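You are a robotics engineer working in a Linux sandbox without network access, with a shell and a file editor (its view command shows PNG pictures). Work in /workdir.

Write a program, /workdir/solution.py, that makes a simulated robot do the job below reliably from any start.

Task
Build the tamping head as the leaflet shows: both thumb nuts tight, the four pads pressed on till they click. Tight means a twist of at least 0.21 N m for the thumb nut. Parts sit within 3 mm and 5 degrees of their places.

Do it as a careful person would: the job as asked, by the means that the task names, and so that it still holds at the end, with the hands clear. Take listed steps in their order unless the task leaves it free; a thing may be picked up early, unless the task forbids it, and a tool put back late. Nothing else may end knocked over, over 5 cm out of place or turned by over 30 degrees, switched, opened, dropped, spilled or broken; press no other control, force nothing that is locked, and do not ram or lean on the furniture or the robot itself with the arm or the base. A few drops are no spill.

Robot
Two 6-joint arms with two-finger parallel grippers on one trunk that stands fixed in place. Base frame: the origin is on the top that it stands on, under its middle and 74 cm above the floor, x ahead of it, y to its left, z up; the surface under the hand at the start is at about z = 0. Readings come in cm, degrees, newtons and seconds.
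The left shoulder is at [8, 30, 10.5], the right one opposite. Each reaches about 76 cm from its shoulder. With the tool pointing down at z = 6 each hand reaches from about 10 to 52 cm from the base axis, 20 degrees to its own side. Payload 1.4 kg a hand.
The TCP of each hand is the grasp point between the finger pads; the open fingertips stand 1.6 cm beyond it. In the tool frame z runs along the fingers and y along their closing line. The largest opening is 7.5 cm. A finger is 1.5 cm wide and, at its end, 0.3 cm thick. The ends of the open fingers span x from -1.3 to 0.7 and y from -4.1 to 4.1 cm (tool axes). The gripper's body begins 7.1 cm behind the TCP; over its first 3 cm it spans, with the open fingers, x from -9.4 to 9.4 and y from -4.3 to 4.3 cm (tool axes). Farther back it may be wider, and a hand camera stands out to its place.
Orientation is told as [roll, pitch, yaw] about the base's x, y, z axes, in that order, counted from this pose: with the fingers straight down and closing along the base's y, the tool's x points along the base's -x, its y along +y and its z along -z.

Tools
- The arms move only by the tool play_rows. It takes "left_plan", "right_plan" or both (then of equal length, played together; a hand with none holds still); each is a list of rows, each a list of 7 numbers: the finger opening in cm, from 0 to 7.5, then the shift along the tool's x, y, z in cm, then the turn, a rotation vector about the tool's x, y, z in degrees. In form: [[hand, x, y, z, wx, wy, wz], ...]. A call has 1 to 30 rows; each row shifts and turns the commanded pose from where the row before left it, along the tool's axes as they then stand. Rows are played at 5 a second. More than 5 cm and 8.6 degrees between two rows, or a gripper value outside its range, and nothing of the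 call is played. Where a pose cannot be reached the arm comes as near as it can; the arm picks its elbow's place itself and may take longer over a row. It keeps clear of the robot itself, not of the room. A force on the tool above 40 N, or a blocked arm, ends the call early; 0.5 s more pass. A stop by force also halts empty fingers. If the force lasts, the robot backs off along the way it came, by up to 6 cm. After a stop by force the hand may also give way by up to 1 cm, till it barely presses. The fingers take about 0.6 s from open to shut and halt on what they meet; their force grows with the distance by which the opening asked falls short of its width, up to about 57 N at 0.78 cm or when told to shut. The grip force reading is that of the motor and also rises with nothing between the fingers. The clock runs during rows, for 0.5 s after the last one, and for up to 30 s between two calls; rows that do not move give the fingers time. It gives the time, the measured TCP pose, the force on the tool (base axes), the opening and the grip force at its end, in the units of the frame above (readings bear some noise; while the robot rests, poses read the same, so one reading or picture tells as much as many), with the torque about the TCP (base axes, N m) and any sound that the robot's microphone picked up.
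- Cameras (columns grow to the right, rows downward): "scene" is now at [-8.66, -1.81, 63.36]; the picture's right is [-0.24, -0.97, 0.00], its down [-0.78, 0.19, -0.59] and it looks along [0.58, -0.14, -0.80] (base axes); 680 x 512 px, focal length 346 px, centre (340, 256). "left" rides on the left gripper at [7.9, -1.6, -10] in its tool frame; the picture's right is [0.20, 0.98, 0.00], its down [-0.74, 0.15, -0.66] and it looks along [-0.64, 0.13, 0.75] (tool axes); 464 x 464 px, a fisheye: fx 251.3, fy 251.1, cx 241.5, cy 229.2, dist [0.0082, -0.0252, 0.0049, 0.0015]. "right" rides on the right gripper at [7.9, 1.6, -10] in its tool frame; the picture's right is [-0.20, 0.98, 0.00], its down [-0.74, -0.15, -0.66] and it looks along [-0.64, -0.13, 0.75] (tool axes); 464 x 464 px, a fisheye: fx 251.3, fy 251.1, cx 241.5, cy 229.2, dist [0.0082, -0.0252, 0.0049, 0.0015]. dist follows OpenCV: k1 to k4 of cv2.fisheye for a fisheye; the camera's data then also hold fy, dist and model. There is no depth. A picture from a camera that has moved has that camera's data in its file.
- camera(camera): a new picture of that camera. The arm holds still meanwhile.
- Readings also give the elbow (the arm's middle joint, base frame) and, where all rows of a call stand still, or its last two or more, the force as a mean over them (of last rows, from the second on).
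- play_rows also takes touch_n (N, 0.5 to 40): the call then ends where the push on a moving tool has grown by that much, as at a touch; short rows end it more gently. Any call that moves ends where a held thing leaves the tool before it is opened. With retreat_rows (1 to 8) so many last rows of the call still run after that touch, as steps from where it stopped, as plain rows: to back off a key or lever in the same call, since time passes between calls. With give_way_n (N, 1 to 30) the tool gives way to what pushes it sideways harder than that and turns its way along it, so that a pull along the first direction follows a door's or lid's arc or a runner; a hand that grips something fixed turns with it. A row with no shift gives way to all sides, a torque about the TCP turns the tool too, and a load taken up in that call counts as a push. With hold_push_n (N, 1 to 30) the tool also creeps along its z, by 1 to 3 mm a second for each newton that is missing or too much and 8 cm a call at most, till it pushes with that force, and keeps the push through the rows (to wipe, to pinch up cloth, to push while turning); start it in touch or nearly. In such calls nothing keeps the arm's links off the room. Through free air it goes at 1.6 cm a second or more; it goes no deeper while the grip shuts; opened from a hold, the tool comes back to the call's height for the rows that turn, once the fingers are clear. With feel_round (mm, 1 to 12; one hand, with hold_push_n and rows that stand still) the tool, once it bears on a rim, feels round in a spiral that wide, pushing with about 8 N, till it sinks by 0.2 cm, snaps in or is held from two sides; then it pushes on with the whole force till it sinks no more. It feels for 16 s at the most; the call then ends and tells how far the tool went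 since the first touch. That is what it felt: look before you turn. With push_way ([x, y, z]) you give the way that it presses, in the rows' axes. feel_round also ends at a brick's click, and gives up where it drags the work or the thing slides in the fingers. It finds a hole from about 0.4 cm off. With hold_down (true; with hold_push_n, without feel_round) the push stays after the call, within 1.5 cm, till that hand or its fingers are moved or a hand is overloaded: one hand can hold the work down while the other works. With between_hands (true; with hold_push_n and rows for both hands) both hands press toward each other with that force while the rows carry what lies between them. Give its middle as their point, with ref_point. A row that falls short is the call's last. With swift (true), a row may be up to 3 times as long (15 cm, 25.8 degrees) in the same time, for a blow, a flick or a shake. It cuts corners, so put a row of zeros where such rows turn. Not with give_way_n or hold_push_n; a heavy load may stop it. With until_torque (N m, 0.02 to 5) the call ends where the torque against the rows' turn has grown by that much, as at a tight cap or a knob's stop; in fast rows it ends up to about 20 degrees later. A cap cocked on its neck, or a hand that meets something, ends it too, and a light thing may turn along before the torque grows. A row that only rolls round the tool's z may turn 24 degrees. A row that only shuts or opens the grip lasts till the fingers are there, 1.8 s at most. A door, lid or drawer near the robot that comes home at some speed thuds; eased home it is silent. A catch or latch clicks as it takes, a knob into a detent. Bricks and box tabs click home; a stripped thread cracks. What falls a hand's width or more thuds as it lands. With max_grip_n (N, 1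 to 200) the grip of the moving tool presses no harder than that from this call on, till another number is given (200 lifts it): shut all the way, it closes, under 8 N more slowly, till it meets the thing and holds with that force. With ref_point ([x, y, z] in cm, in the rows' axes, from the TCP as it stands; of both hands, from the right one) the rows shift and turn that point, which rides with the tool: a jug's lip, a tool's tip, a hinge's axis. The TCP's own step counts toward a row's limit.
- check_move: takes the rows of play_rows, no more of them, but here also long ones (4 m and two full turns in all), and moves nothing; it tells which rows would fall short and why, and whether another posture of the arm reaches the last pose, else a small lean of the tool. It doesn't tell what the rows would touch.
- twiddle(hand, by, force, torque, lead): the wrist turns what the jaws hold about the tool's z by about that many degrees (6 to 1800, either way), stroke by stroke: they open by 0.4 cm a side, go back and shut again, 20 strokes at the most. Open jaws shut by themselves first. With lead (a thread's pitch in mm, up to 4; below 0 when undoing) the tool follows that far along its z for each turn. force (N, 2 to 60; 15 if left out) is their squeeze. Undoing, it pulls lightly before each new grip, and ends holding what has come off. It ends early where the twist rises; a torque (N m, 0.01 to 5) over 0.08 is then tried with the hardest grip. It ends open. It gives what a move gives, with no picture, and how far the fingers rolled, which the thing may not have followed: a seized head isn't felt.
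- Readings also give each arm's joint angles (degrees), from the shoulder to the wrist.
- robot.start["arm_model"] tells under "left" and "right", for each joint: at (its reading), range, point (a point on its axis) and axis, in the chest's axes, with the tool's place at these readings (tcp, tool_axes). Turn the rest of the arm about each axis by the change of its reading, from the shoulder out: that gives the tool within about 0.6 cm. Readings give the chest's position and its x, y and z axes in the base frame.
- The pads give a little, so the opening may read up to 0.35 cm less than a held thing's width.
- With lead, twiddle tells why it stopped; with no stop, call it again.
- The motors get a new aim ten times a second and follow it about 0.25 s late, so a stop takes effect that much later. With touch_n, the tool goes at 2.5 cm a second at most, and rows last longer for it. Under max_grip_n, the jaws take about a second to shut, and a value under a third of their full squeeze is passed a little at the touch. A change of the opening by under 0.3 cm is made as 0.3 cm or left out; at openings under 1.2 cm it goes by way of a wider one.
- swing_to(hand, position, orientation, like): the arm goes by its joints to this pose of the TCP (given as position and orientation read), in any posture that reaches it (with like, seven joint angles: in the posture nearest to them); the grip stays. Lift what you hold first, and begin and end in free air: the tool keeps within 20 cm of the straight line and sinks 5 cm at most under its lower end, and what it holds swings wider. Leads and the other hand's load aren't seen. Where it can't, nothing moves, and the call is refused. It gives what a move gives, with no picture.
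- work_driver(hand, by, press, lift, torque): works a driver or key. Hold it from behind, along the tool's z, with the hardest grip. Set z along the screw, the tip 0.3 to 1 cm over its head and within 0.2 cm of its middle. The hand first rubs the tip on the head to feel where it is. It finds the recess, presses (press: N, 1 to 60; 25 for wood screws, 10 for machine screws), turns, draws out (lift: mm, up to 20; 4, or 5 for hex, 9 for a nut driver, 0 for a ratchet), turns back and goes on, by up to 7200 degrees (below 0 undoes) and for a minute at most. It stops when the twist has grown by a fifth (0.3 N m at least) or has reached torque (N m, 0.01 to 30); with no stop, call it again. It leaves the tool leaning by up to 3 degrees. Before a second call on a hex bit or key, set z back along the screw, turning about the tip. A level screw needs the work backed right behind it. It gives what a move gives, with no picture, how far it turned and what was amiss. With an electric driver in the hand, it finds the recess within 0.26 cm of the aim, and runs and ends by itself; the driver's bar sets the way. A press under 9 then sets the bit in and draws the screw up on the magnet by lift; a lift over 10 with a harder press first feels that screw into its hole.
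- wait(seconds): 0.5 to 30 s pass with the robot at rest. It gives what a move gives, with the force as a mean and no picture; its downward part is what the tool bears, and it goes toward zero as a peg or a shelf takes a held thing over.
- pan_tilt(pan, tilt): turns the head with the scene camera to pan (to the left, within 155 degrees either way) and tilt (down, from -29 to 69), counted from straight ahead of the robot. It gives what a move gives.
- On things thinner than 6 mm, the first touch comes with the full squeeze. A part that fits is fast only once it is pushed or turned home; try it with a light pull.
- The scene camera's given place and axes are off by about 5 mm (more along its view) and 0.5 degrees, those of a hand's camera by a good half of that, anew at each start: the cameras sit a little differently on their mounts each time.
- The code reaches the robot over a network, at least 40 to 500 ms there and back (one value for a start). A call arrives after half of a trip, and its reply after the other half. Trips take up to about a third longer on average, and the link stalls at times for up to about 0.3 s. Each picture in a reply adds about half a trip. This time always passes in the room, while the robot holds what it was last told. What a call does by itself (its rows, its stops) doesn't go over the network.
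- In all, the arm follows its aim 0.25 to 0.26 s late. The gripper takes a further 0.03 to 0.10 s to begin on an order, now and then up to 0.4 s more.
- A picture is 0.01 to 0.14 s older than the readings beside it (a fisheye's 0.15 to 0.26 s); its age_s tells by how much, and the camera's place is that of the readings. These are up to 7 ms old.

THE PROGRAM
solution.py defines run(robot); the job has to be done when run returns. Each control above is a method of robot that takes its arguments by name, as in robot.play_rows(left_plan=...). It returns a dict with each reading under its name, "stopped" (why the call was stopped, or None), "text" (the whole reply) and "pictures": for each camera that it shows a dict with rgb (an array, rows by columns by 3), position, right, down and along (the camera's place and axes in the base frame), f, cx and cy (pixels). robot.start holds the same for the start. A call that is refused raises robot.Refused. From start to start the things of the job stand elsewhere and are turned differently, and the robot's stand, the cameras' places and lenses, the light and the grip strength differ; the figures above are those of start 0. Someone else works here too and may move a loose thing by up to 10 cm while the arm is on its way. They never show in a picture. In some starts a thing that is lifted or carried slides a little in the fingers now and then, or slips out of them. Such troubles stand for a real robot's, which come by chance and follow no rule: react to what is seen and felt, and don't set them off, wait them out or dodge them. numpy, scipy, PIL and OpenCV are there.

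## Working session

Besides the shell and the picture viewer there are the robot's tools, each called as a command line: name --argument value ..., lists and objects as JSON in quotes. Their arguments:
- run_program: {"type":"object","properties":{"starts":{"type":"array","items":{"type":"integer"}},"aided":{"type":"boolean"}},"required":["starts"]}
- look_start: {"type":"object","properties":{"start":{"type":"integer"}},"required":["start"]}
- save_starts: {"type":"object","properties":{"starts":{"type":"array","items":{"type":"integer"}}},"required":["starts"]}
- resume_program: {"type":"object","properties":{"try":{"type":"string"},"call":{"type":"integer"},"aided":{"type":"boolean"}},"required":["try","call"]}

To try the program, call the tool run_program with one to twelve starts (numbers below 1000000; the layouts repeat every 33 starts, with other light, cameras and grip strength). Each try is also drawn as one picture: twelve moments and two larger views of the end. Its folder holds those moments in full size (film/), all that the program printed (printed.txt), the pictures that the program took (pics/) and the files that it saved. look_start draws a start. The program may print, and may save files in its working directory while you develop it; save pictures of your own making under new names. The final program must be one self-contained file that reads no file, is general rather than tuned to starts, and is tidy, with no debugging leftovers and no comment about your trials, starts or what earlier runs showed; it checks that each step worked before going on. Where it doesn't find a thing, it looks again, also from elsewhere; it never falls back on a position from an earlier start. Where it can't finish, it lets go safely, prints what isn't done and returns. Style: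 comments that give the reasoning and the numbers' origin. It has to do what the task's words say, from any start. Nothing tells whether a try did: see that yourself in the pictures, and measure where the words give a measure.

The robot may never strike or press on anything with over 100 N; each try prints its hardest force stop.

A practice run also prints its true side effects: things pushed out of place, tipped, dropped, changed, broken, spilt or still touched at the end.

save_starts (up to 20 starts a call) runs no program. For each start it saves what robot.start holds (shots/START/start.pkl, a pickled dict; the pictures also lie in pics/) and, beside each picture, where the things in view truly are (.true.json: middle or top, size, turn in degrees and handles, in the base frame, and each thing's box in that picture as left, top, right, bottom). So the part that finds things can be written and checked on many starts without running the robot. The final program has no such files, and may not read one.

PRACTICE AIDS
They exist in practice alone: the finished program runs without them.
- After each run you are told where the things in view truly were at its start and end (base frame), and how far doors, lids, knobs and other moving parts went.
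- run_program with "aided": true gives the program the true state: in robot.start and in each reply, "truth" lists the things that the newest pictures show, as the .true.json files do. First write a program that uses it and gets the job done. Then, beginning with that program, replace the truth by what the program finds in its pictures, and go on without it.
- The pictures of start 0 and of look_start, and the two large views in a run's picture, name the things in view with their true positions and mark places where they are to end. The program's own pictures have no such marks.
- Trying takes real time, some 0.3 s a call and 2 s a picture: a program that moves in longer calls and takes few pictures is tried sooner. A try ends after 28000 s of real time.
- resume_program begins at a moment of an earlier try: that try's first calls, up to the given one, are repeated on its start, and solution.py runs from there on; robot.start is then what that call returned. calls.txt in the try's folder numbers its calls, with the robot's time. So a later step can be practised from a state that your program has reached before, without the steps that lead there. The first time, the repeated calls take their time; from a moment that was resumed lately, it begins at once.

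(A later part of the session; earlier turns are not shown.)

View /workdir/v/a.png

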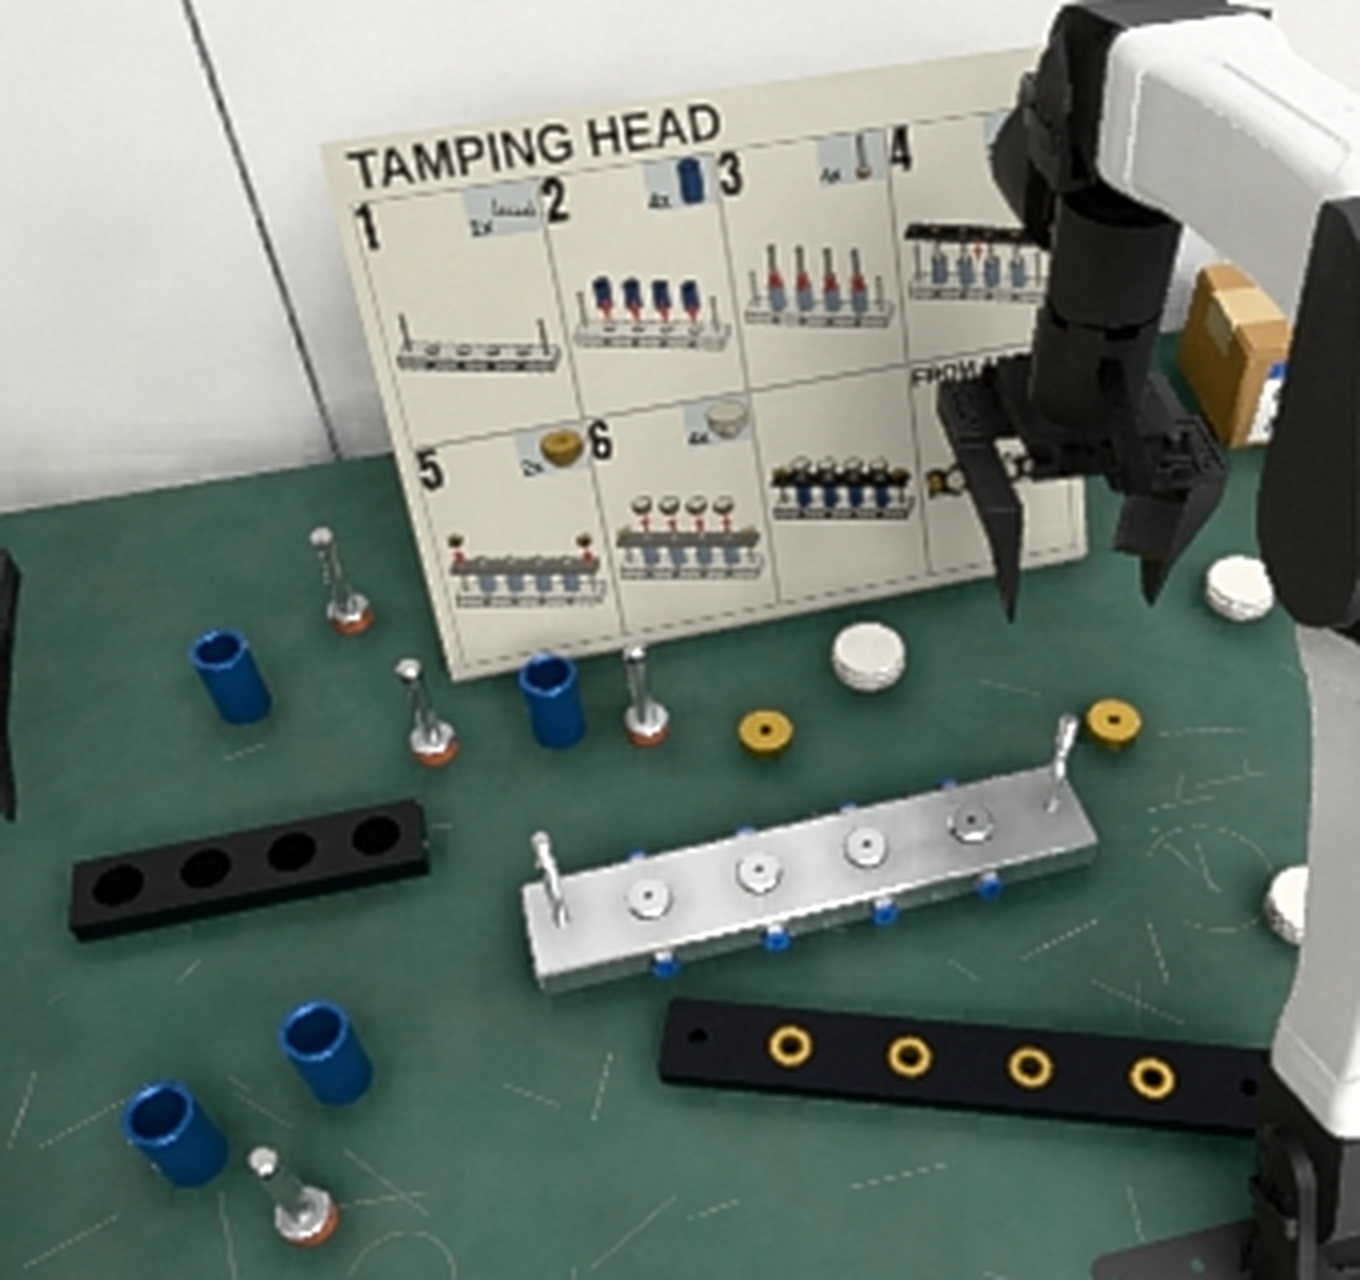

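View /workdir/v/m0.png

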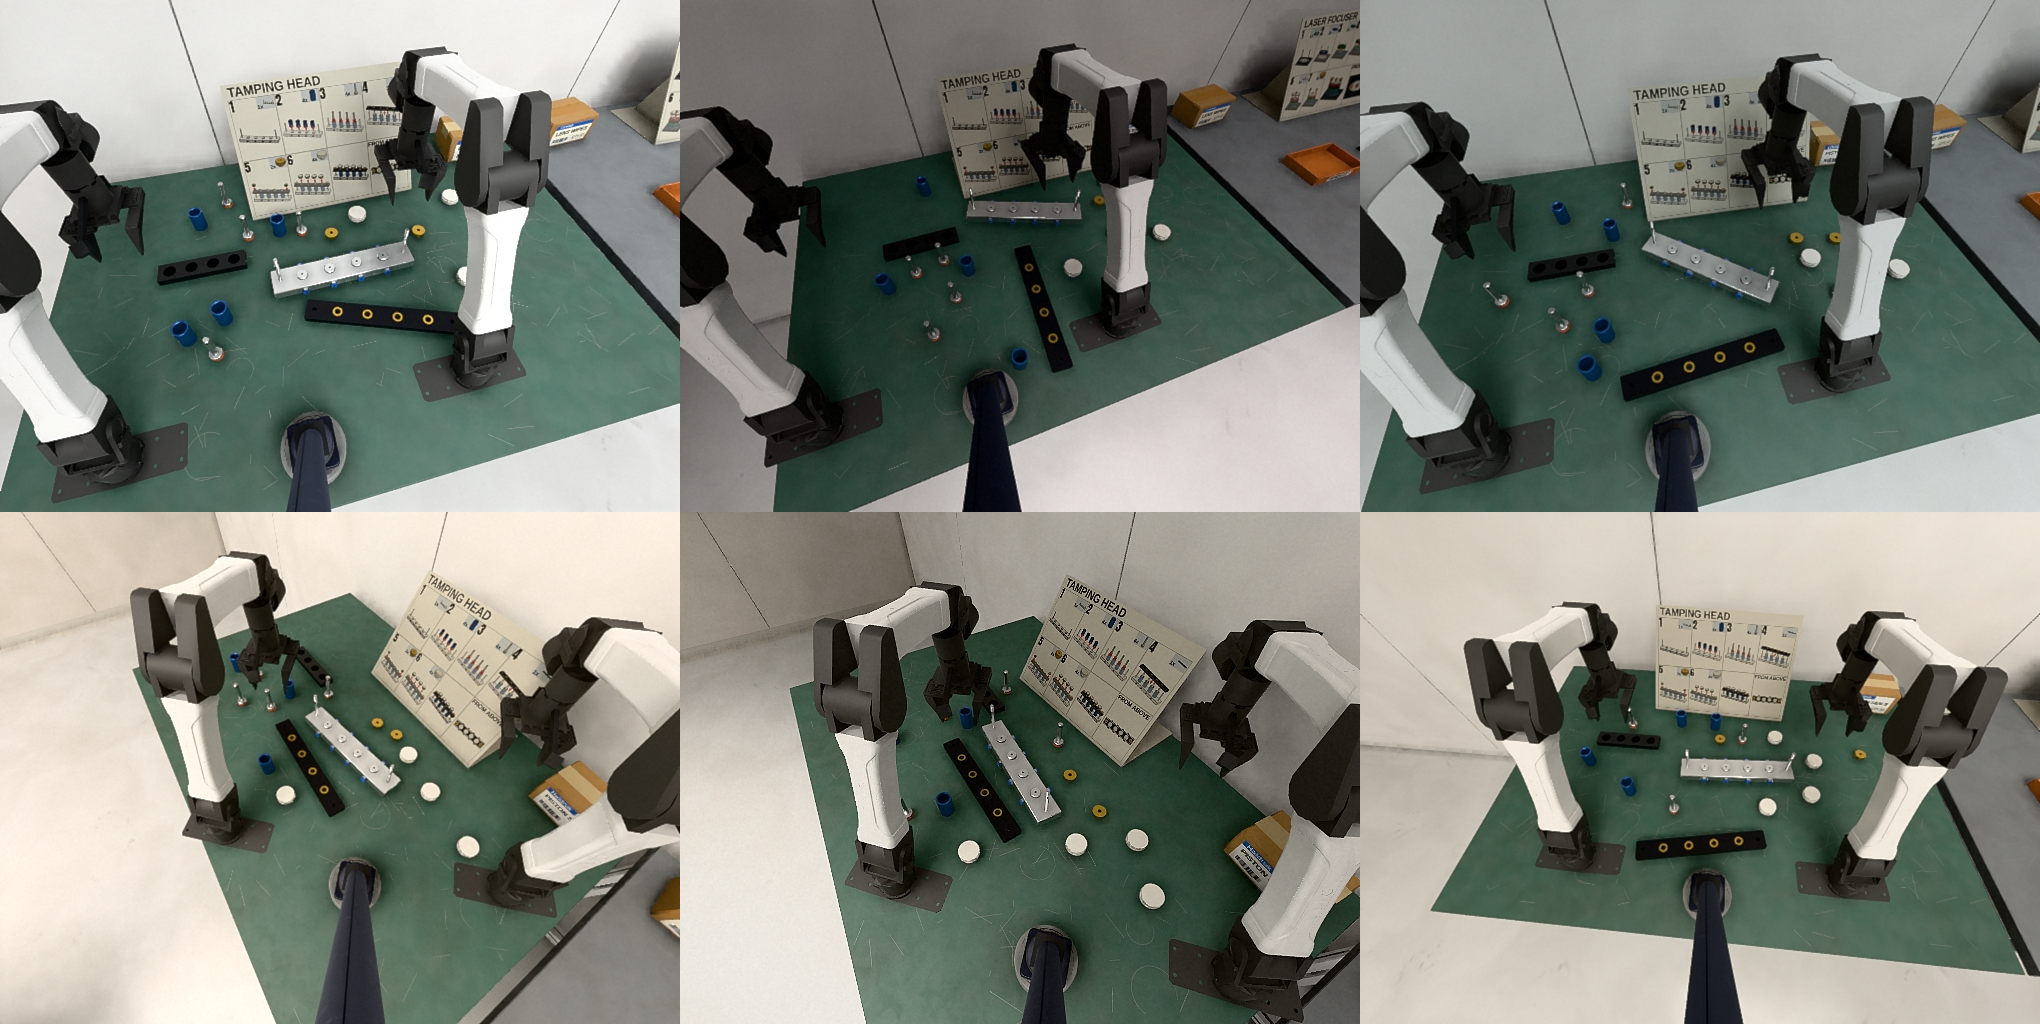

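View /workdir/v/m6.png

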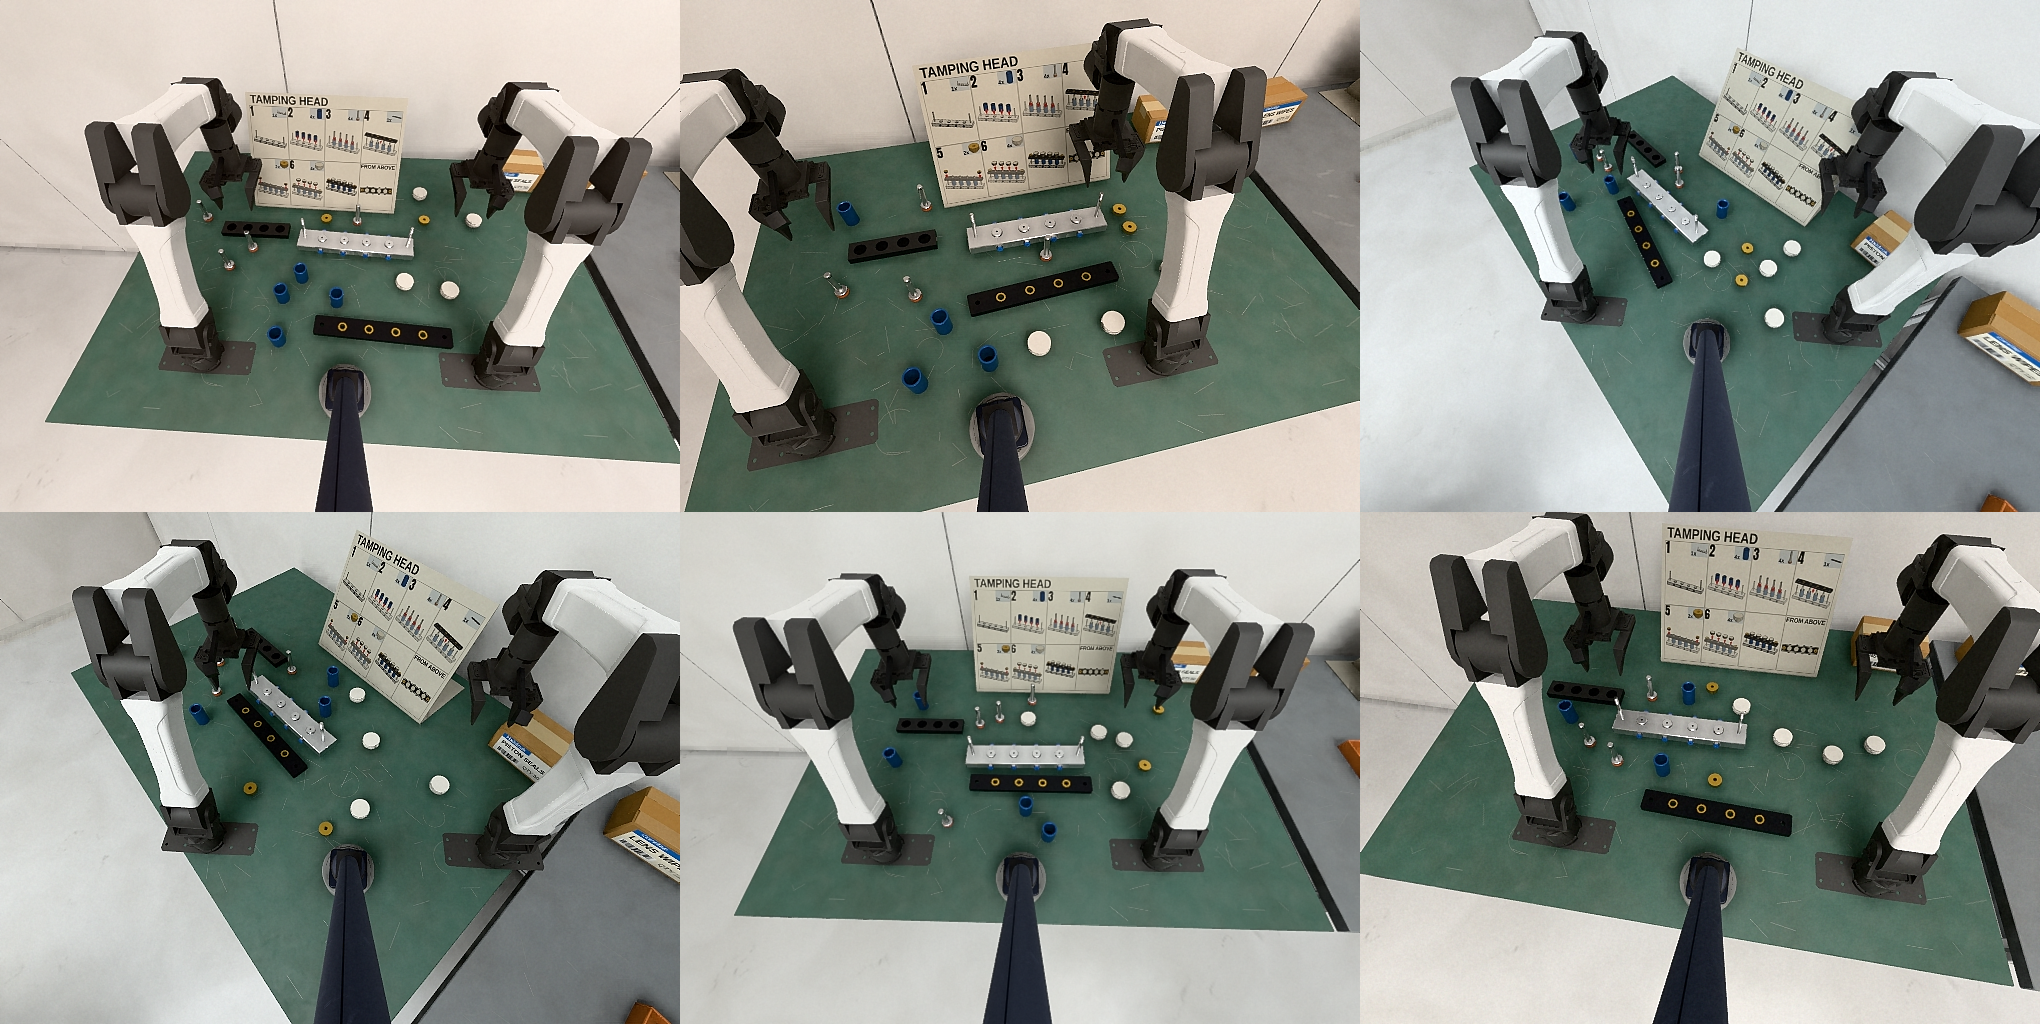

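View /workdir/v/m18.png

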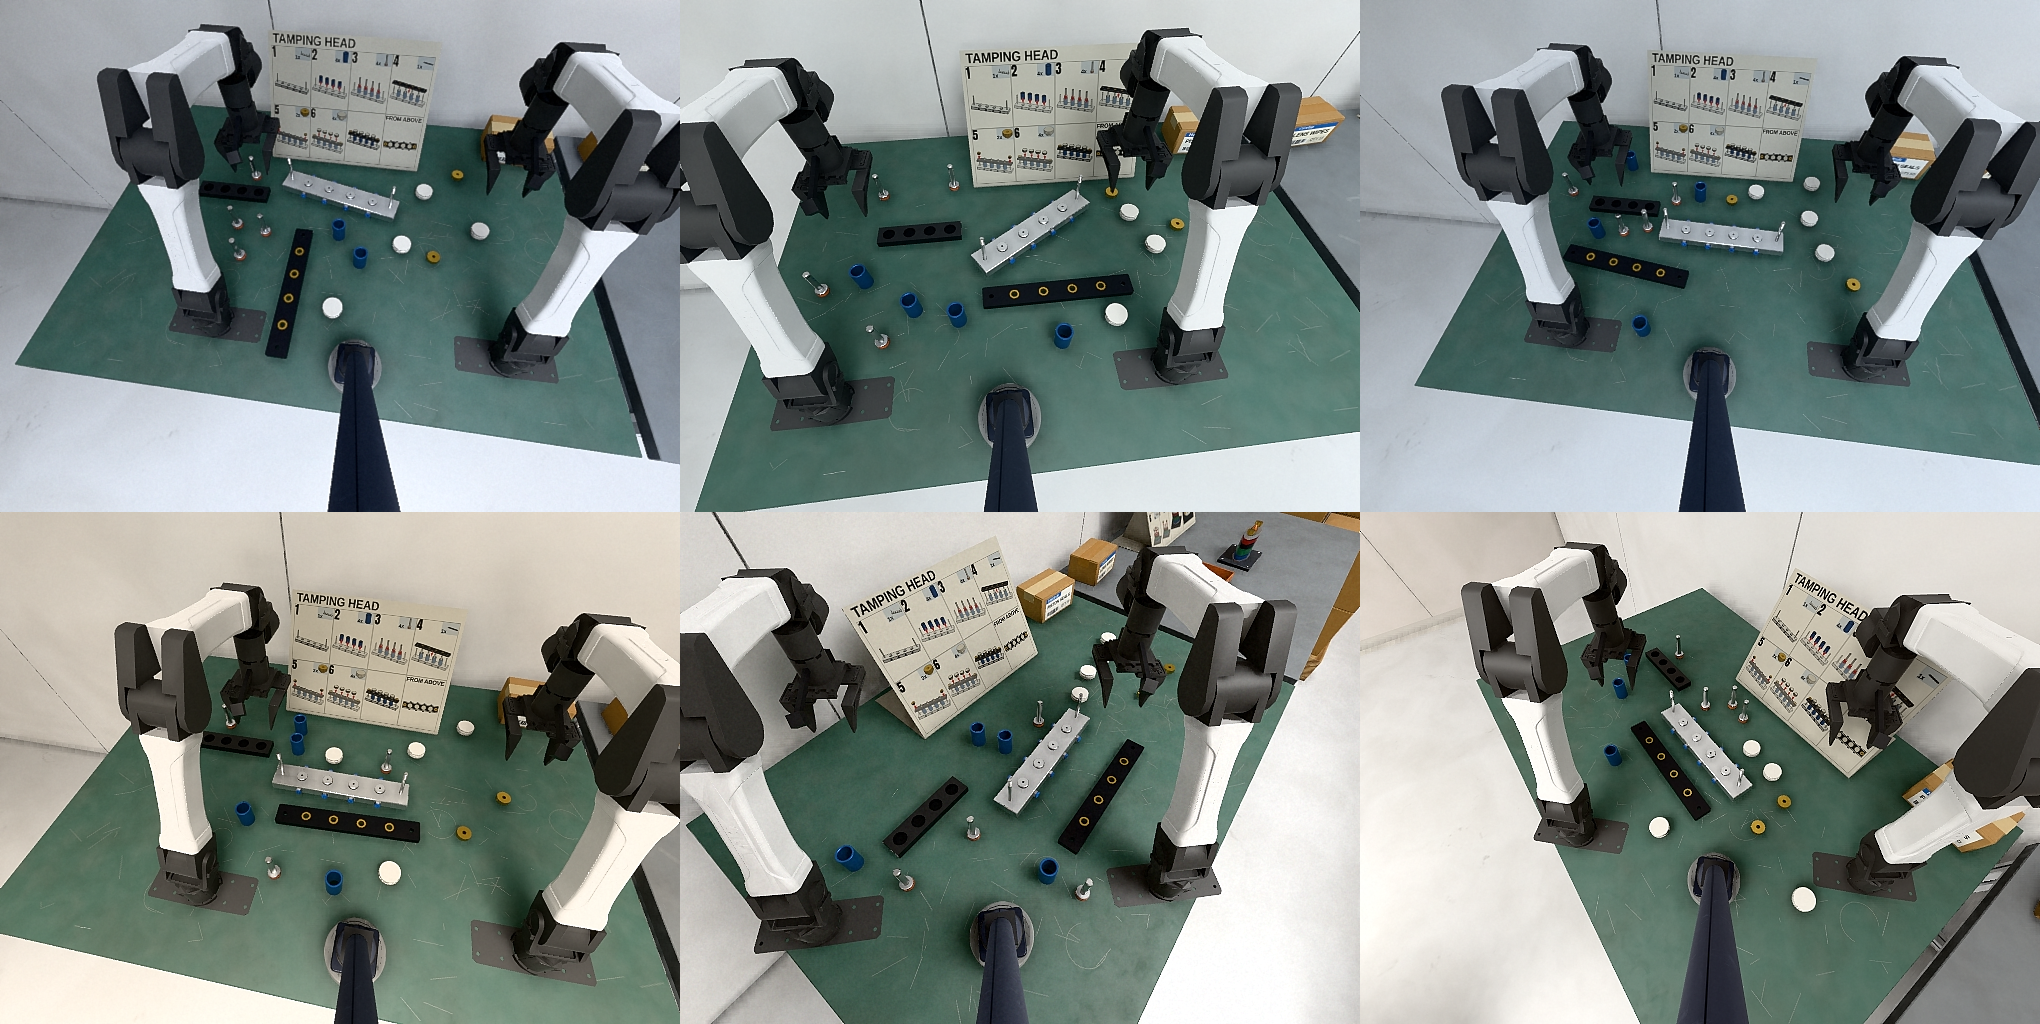

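look_start --start 20

```text
time: 0.0
left_position: [39.72, 29.37, 11.71]
left_orientation: [-0.8, 0.3, 0.3]
left_contact_force: [1.1, 0.7, -1.1]
left_wrist_torque: [0.01, 0.03, 0.03]
left_finger_gap: 7.5
left_gripper_force: 0.0
left_joint angles: [0.6, 24.8, 0.0, 76.2, 79.4, 89.2, 0.8]
left_elbow: [19.09, 29.9, 34.5]
right_position: [39.8, -29.44, 12.48]
right_orientation: [0.5, 0.5, -0.1]
right_contact_force: [0.4, 0.1, 0.2]
right_wrist_torque: [0.0, -0.03, -0.05]
right_finger_gap: 7.5
right_gripper_force: 0.0
right_joint angles: [0.6, 25.3, 0.0, 73.7, 81.5, 89.5, 0.7]
right_elbow: [19.29, -29.9, 34.39]
chest position: [0.01, -0.01, 10.5]
chest axes: [[1.0, 0.0, 0.0], [0.0, 1.0, 0.0], [0.0, 0.0, 1.0]]
head pan, tilt: [6.5, 59.1]
pictures: runs/003_start20/pics/000_scene.png, runs/003_start20/pics/000_right.png, runs/003_start20/pics/000_left.png
```

```bash
cd /workdir; cat > solution.py <<'EOF'
import numpy as np, pickle, time
from scipy.spatial.transform import Rotation as Rot
R0=np.diag([-1.,1,-1])
def Rof(o): return Rot.from_euler('xyz',o,degrees=True).as_matrix()@R0
LOG=[]
def run(robot):
    st={'r':robot.start}
    print(robot.start.keys()); print(robot.start.get('truth'))
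    def rec(tag,r):
        LOG.append((tag,r)); st['r']=r
        return r
    def move(h,p,o,gap=7.5,step=4.0):
        r=st['r']; p0=np.array(r[h+'_position']); Ra=Rof(r[h+'_orientation']); Rb=Rof(o)
        rv=Rot.from_matrix(Ra.T@Rb).as_rotvec()
        n=int(max(1,np.ceil(np.linalg.norm(np.array(p)-p0)/step),np.ceil(np.degrees(np.linalg.norm(rv))/8)))
        rows=[];Rc=Ra
        for i in range(n):
            d=Rc.T@(np.array(p)-p0)/n
            rows.append([gap,*d,*np.degrees(rv/n)]); Rc=Rc@Rot.from_rotvec(rv/n).as_matrix()
        rows=[[float(x) for x in q] for q in rows]
        t=time.time()
        r=rec('move',robot.play_rows(**{h+'_plan':rows}))
        print('move',h,p,o,'->',r[h+'_position'],r[h+'_orientation'],r[h+'_contact_force'],r['time'],r['stopped'],list(r['pictures']),time.time()-t)
        return r
    def cam(c):
        t=time.time(); r=robot.camera(camera=c); LOG.append(('cam',r)); print('cam',c,list(r.keys()),list(r['pictures']),r.get('time'),time.time()-t); return r
    r=move('right',[39.8,-29.4,20],[0,0,0]); print(r['text'])
    for i in range(3):
        r=rec('z',robot.play_rows(right_plan=[[7.5,0,0,0,0,0,0]])); print(r['right_position'],r['right_orientation'],r['time'])
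    move('right',[33,-13,20],[0,0,0]); print(cam('right')['text'])
    move('right',[33,-13,14],[0,0,0]); cam('right')
    move('right',[33,-15.5,7],[0,0,0]); cam('right')
    move('right',[33,-15.5,16],[0,0,0]); 
    move('right',[33,-22,16],[0,-30,0]); cam('right')
    move('right',[40,-16,22],[0,-40,0]); cam('right')
    move('right',[45,-5,22],[0,-40,0]); cam('right')
    move('right',[45,-25,22],[0,-40,0]); cam('right')
    move('right',[45,-6,13],[0,0,0]); cam('right')
    move('right',[43,-13,8],[0,0,0]); cam('right')
    move('right',[43,-13,18],[0,0,0]); 
    move('right',[22,-18,18],[0,0,0]); 
    move('right',[22,-18,6],[0,0,0]); cam('right')
    move('right',[22,-18,18],[0,0,0]); 
    print(robot.check_move(right_plan=[[7.5,-50,0,0,0,0,0]])['text'])
    r=robot.pan_tilt(pan=0,tilt=50); print(r['text'],list(r['pictures']))
    pickle.dump(LOG,open('log.pkl','wb'))
EOF
```

```text
(no output)
```

run_program --starts '[0]' --aided true

```text
start 0: the program ran to its end; ended at 29 s after 30 calls; force stops 0; side effects: none; picture: runs/004_start0/film.png
truly, at the start (base frame, cm): air manifold middle [32.7, -12.9, 5.0], turned -88.0 degrees; cylinder barrel middle [27.3, 13.0, 2.5], turned 71.0 degrees; piston rod middle [46.0, -6.0, 3.8], turned -93.0 degrees; cylinder barrel middle [24.7, 20.1, 2.5], turned -67.0 degrees; piston rod middle [59.8, 10.8, 3.8], turned -145.0 degrees; cylinder barrel middle [47.6, -0.9, 2.5], turned -129.0 degrees; piston rod middle [19.9, 14.7, 3.8], turned -167.0 degrees; cylinder barrel middle [54.3, 17.6, 2.5], turned -174.0 degrees; piston rod middle [47.6, 6.5, 3.8], turned -158.0 degrees; guide plate middle [19.9, -17.8, 0.6], turned -110.0 degrees; tamping pad middle [47.4, -44.7, 1.3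], turned 23.0 degrees; tamping pad middle [34.1, -49.2, 1.3], turned -152.0 degrees; tamping pad middle [47.4, -20.1, 1.3], turned -72.0 degrees; tamping pad middle [24.1, -38.0, 1.3], turned 120.0 degrees; thumb nut middle [38.9, -32.8, 0.9], turned 21.0 degrees; thumb nut middle [43.2, -12.7, 0.9], turned 131.0 degrees
truly, at the end (base frame, cm): air manifold middle [32.7, -12.9, 5.0], turned -88.0 degrees; cylinder barrel middle [27.3, 13.0, 2.5], turned 71.0 degrees; piston rod middle [46.0, -6.0, 3.8], turned -93.0 degrees; cylinder barrel middle [24.7, 20.1, 2.5], turned -67.0 degrees; piston rod middle [59.8, 10.8, 3.8], turned -145.0 degrees; cylinder barrel middle [47.6, -0.9, 2.5], turned -129.0 degrees; piston rod middle [19.9, 14.7, 3.8], turned -167.0 degrees; cylinder barrel middle [54.3, 17.6, 2.5], turned -174.0 degrees; piston rod middle [47.6, 6.5, 3.8], turned -158.0 degrees; guide plate middle [19.9, -17.8, 0.6], turned -110.0 degrees; tamping pad middle [47.4, -44.7, 1.3], turned 23.0 degrees; tamping pad middle [34.1, -49.2, 1.3], turned -152.0 degrees; tamping pad middle [47.4, -20.1, 1.3], turned -72.0 degrees; tamping pad middle [24.1, -38.0, 1.3], turned 120.0 degrees; thumb nut middle [38.9, -32.8, 0.9], turned 21.0 degrees; thumb nut middle [43.2, -12.7, 0.9], turned 131.0 degrees
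390647888184
cam right ['stopped', 'text', 'taken', 'truth', 'pictures'] ['right'] None 0.9587209224700928
move right [45, -5, 22] [0, -40, 0] -> [46.03, -4.54, 22.84] [1.9, -42.9, -1.0] [-4.0, -3.7, -4.4] 14.7 None [] 0.9963719844818115
cam right ['stopped', 'text', 'taken', 'truth', 'pictures'] ['right'] None 0.9625835418701172
move right [45, -25, 22] [0, -40, 0] -> [44.58, -25.21, 22.14] [-2.4, -38.2, -2.1] [3.5, 1.0, 3.9] 16.9 None [] 1.5026726722717285
cam right ['stopped', 'text', 'taken', 'truth', 'pictures'] ['right'] None 0.9999220371246338
move right [45, -6, 13] [0, 0, 0] -> [44.58, -11.12, 15.71] [-0.7, -12.9, 2.1] [-7.7, -4.0, -4.7] 19.0 None [] 1.4663639068603516
cam right ['stopped', 'text', 'taken', 'truth', 'pictures'] ['right'] None 1.1393349170684814
move right [43, -13, 8] [0, 0, 0] -> [42.3, -12.92, 8.71] [-0.4, 0.4, -0.9] [-0.4, 1.1, 1.7] 20.7 None [] 1.0825624465942383
cam right ['stopped', 'text', 'taken', 'truth', 'pictures'] ['right'] None 0.9577765464782715
move right [43, -13, 18] [0, 0, 0] -> [42.84, -12.58, 10.83] [0.5, -0.7, -0.6] [-3.5, -1.6, -1.5] 22.0 None [] 0.8173787593841553
move right [22, -18, 18] [0, 0, 0] -> [25.63, -17.86, 17.48] [0.1, 0.9, 0.3] [4.3, 1.5, 2.6] 23.9 None [] 1.4941461086273193
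move right [22, -18, 6] [0, 0, 0] -> [21.36, -18.37, 5.86] [-0.9, 2.4, 0.1] [4.4, 0.4, 0.9] 25.5 None [] 1.279021978378296
cam right ['stopped', 'text', 'taken', 'truth', 'pictures'] ['right'] None 1.1959803104400635
move right [22, -18, 18] [0, 0, 0] -> [22.33, -17.4, 17.32] [2.0, -2.6, -0.3] [-0.1, -1.4, -1.9] 27.4 None [] 1.2324340343475342
right hand would fall short: row 1 (row 1: joint 4 at its end (1 is at the shoulder); short by 40.0 cm and 0.0 degrees; no clear posture reaches the last pose from here)
time: 28.9
left_position: [39.82, 29.31, 11.75]
left_orientation: [-0.8, 0.1, 0.1]
left_contact_force: [-0.2, 0.4, -0.2]
left_wrist_torque: [-0.01, 0.01, 0.0]
left_finger_gap: 7.49
left_gripper_force: 0.1
left_joint angles: [0.7, 24.7, 0.0, 76.1, 79.2, 89.2, 0.7]
left_elbow: [19.0, 29.82, 34.49]
right_position: [21.67, -17.78, 17.49]
right_orientation: [1.0, -1.1, -0.2]
right_contact_force: [-0.6, -2.0, -3.2]
right_wrist_torque: [0.04, -0.01, 0.02]
right_finger_gap: 7.49
right_gripper_force: 0.0
right_joint angles: [31.1, -8.4, 0.0, 100.8, 86.1, 89.7, 31.3]
right_elbow: [4.41, -31.0, 36.59]
chest position: [0.01, -0.01, 10.5]
chest axes: [[1.0, 0.0, 0.0], [0.0, 1.0, 0.0], [0.0, 0.0, 1.0]]
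head pan, tilt: [0.0, 49.9] []
```

```bash
cd /workdir; ls runs/004_start0 runs/004_start0/pics; cut -c1-400 runs/004_start0/printed.txt; cat runs/004_start0/calls.txt | cut -c1-200 | head -20
```

```text
runs/004_start0:
calls.txt
film
film.png
log.pkl
pics
printed.txt
solution.py

runs/004_start0/pics:
000_left.json
000_left.png
000_right.json
000_right.png
000_scene.json
000_scene.png
006_right.json
006_right.png
009_right.json
009_right.png
011_right.json
011_right.png
014_right.json
014_right.png
017_right.json
017_right.png
019_right.json
019_right.png
021_right.json
021_right.png
024_right.json
024_right.png
026_right.json
026_right.png
031_right.json
031_right.png
dict_keys(['stopped', 'text', 'time', 'left_position', 'left_orientation', 'left_contact_force', 'left_wrist_torque', 'left_finger_gap', 'left_gripper_force', 'left_joint angles', 'left_elbow', 'right_position', 'right_orientation', 'right_contact_force', 'right_wrist_torque', 'right_finger_gap', 'right_gripper_force', 'right_joint angles', 'right_elbow', 'chest position', 'chest axes', 'head pan,
[{'name': 'air manifold', 'centre': [32.7, -12.9, 5.0], 'size': [31.0, 6.8, 9.9], 'yaw': -88.0, 'tilt': 0, 'foot_top_z': [0.0, 9.9]}, {'name': 'cylinder barrel', 'centre': [27.3, 13.0, 2.5], 'size': [3.2, 3.2, 5.0], 'yaw': 71.0, 'tilt': 0, 'foot_top_z': [0.0, 5.0]}, {'name': 'piston rod', 'centre': [46.0, -6.0, 3.8], 'size': [2.4, 2.4, 7.6], 'yaw': -93.0, 'tilt': 0, 'foot_top_z': [0.0, 7.6]}, {'na
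move right [39.8, -29.4, 20] [0, 0, 0] -> [39.99, -29.46, 14.81] [0.7, -0.6, 0.7] [-2.6, 0.5, -3.2] 0.8 None [] 0.7413256168365479
time: 0.8
left_position: [39.82, 29.3, 11.75]
left_orientation: [-0.8, 0.1, 0.1]
left_contact_force: [0.3, -0.3, -0.6]
left_wrist_torque: [-0.01, 0.04, -0.01]
left_finger_gap: 7.49
left_gripper_force: 0.1
left_joint angles: [0.7, 24.7, 0.0, 76.1, 79.2, 89.2, 0.7]
left_elbow: [18.98, 29.8, 34.51]
right_position: [39.99, -29.46, 14.81]
right_orientation: [0.7, -0.6, 0.7]
right_contact_force: [-2.6, 0.5, -3.2]
right_wrist_torque: [0.0, -0.08, 0.0]
right_finger_gap: 7.49
right_gripper_force: 0.0
right_joint angles: [0.6, 25.4, 0.0, 68.0, 86.0, 89.3, -0.1]
right_elbow: [19.3, -29.9, 34.4]
right hand out of reach, approached as far as the arm can: row 1 (row 1: joint 4 at its end (1 is at the shoulder); short by 1.1 cm and 0.0 degrees)
right joints allow a turn about the tool's z of: [120.0, -120.0]
chest position: [0.01, -0.01, 10.5]
chest axes: [[1.0, 0.0, 0.0], [0.0, 1.0, 0.0], [0.0, 0.0, 1.0]]
head pan, tilt: [-13.8, 53.6]
[39.5, -29.46, 14.93] [0.7, 0.5, 0.7] 1.8
[39.51, -29.46, 14.93] [0.7, 0.5, 0.7] 2.7
[39.51, -29.46, 14.94] [0.7, 0.5, 0.7] 3.6
move right [33, -13, 20] [0, 0, 0] -> [38.72, -26.08, 15.65] [0.7, -0.3, 1.0] [5.8, 0.9, 2.5] 4.7 None [] 0.8007240295410156
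cam right ['stopped', 'text', 'taken', 'truth', 'pictures'] ['right'] None 1.1594758033752441
taken
move right [33, -13, 14] [0, 0, 0] -> [32.58, -13.22, 13.97] [-0.2, 1.3, 1.3] [5.0, 3.1, 1.7] 6.6 None [] 1.1041948795318604
cam right ['stopped', 'text', 'taken', 'truth', 'pictures'] ['right'] None 1.0214104652404785
move right [33, -15.5, 7] [0, 0, 0] -> [32.1, -15.14, 7.37] [-1.1, 1.8, -2.4] [3.3, 2.5, 0.6] 8.0 None [] 0.801476001739502
cam right ['stopped', 'text', 'taken', 'truth', 'pictures'] ['right'] None 0.8656859397888184
move right [33, -15.5, 16] [0, 0, 0] -> [34.18, -14.92, 14.85] [1.4, -3.5, -0.2] [0.1, 0.1, -1.6] 9.7 None [] 0.8587946891784668
move right [33, -22, 16] [0, -30, 0] -> [31.88, -22.35, 17.0] [0.2, -27.0, 0.2] [0.6, 1.1, 1.9] 11.2 None [] 0.8984637260437012
cam right ['stopped', 'text', 'taken', 'truth', 'pictures'] ['right'] None 1.127101182937622
move right [40, -16, 22] [0, -40, 0] -> [39.55, -16.83, 21.7] [-0.8, -40.7, 2.0] [-2.9, -2.4, -3.8] 12.8 None [] 0.9301390647888184
cam right ['stopped', 'text', 'taken', 'truth', 'pictures'] ['right'] None 0.9587209224700928
move right [45, -5, 22] [0, -40, 0] -> [46.03, -4.54, 22.84] [1.9, -42.9, -1.0] [-4.0, -3.7, -4.4] 14.7 None [] 0.9963719844818115
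cam right ['stopped', 'text', 'taken', 'truth', 'pictures'] ['right'] None 0.9625835418701172
move right [45, -25, 22] [0, -40, 0] -> [44.58, -25.21, 22.14] [-2.4, -38.2, -2.1] [3.5, 1.0, 3.9] 16.9 None [] 1.5026726722717285
cam right ['stopped', 'text', 'taken', 'truth', 'pictures'] ['right'] None 0.9999220371246338
move right [45, -6, 13] [0, 0, 0] -> [44.58, -11.12, 15.71] [-0.7, -12.9, 2.1] [-7.7, -4.0, -4.7] 19.0 None [] 1.4663639068603516
cam right ['stopped', 'text', 'taken', 'truth', 'pictures'] ['right'] None 1.1393349170684814
move right [43, -13, 8] [0, 0, 0] -> [42.3, -12.92, 8.71] [-0.4, 0.4, -0.9] [-0.4, 1.1, 1.7] 20.7 None [] 1.0825624465942383
cam right ['stopped', 'text', 'taken', 'truth', 'pictures'] ['right'] None 0.9577765464782715
move right [43, -13, 18] [0, 0, 0] -> [42.84, -12.58, 10.83] [0.5, -0.7, -0.6] [-3.5, -1.6, -1.5] 22.0 None [] 0.8173787593841553
move right [22, -18, 18] [0, 0, 0] -> [25.63, -17.86, 17.48] [0.1, 0.9, 0.3] [4.3, 1.5, 2.6] 23.9 None [] 1.4941461086273193
move right [22, -18, 6] [0, 0, 0] -> [21.36, -18.37, 5.86] [-0.9, 2.4, 0.1] [4.4, 0.4, 0.9] 25.5 None [] 1.279021978378296
cam right ['stopped', 'text', 'taken', 'truth', 'pictures'] ['right'] None 1.1959803104400635
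move right [22, -18, 18] [0, 0, 0] -> [22.33, -17.4, 17.32] [2.0, -2.6, -0.3] [-0.1, -1.4, -1.9] 27.4 None [] 1.2324340343475342
right hand would fall short: row 1 (row 1: joint 4 at its end (1 is at the shoulder); short by 40.0 cm and 0.0 degrees; no clear posture reaches the last pose from here)
time: 28.9
left_position: [39.82, 29.31, 11.75]
left_orientation: [-0.8, 0.1, 0.1]
left_contact_force: [-0.2, 0.4, -0.2]
left_wrist_torque: [-0.01, 0.01, 0.0]
left_finger_gap: 7.49
left_gripper_force: 0.1
left_joint angles: [0.7, 24.7, 0.0, 76.1, 79.2, 89.2, 0.7]
left_elbow: [19.0, 29.82, 34.49]
right_position: [21.67, -17.78, 17.49]
right_orientation: [1.0, -1.1, -0.2]
right_contact_force: [-0.6, -2.0, -3.2]
right_wrist_torque: [0.04, -0.01, 0.02]
right_finger_gap: 7.49
right_gripper_force: 0.0
right_joint angles: [31.1, -8.4, 0.0, 100.8, 86.1, 89.7, 31.3]
right_elbow: [4.41, -31.0, 36.59]
chest position: [0.01, -0.01, 10.5]
chest axes: [[1.0, 0.0, 0.0], [0.0, 1.0, 0.0], [0.0, 0.0, 1.0]]
head pan, tilt: [0.0, 49.9] []
1 0.8 s play_rows
2 1.8 s play_rows
3 2.7 s play_rows
4 3.6 s play_rows
5 4.7 s play_rows
6 4.9 s camera
7 6.6 s play_rows
8 6.8 s camera
9 8.0 s play_rows
10 8.2 s camera
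11 9.7 s play_rows
12 11.2 s play_rows
13 11.4 s camera
14 12.8 s play_rows
15 13.1 s camera
16 14.7 s play_rows
17 14.9 s camera
18 16.9 s play_rows
19 17.1 s camera
20 19.0 s play_rows
```

View /workdir/runs/004_start0/film.png

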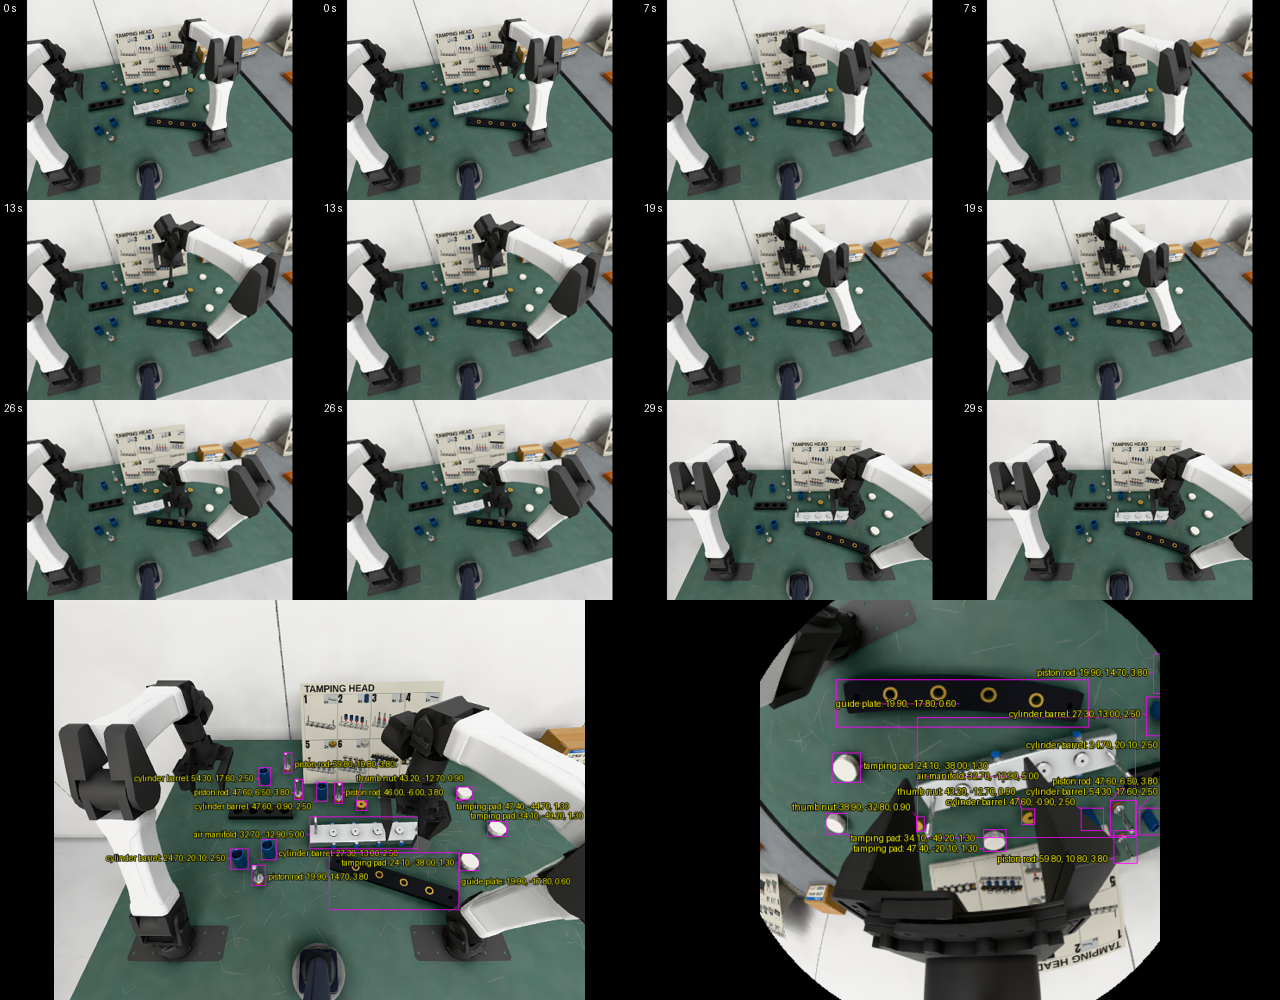

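```bash
cd /workdir; cat > mont.py <<'EOF'
import sys
from PIL import Image, ImageDraw
def mont(files,out,cols=3,scale=1.0,crop=None):
    ims=[Image.open(f).convert('RGB') for f in files]
    if crop: ims=[i.crop(crop) for i in ims]
    ims=[i.resize((int(i.width*scale),int(i.height*scale)),Image.LANCZOS) for i in ims]
    w=max(i.width for i in ims);h=max(i.height for i in ims)
    W=Image.new('RGB',(w*cols,h*((len(ims)+cols-1)//cols)))
    for k,i in enumerate(ims):
        ImageDraw.Draw(i).text((3,3),files[k].split('/')[-1],fill=(255,255,0)); W.paste(i,((k%cols)*w,(k//cols)*h))
    W.save(out)
if __name__=='__main__':
    mont(sys.argv[4:],sys.argv[1],int(sys.argv[2]),float(sys.argv[3]))
EOF
P=runs/004_start0/pics; python3 mont.py v/a.png 2 2 $P/009_right.png $P/011_right.png $P/026_right.png $P/031_right.png;  python3 mont.py v/b.png 2 2 $P/014_right.png $P/017_right.png $P/019_right.png $P/024_right.png
```

```text
(no output)
```

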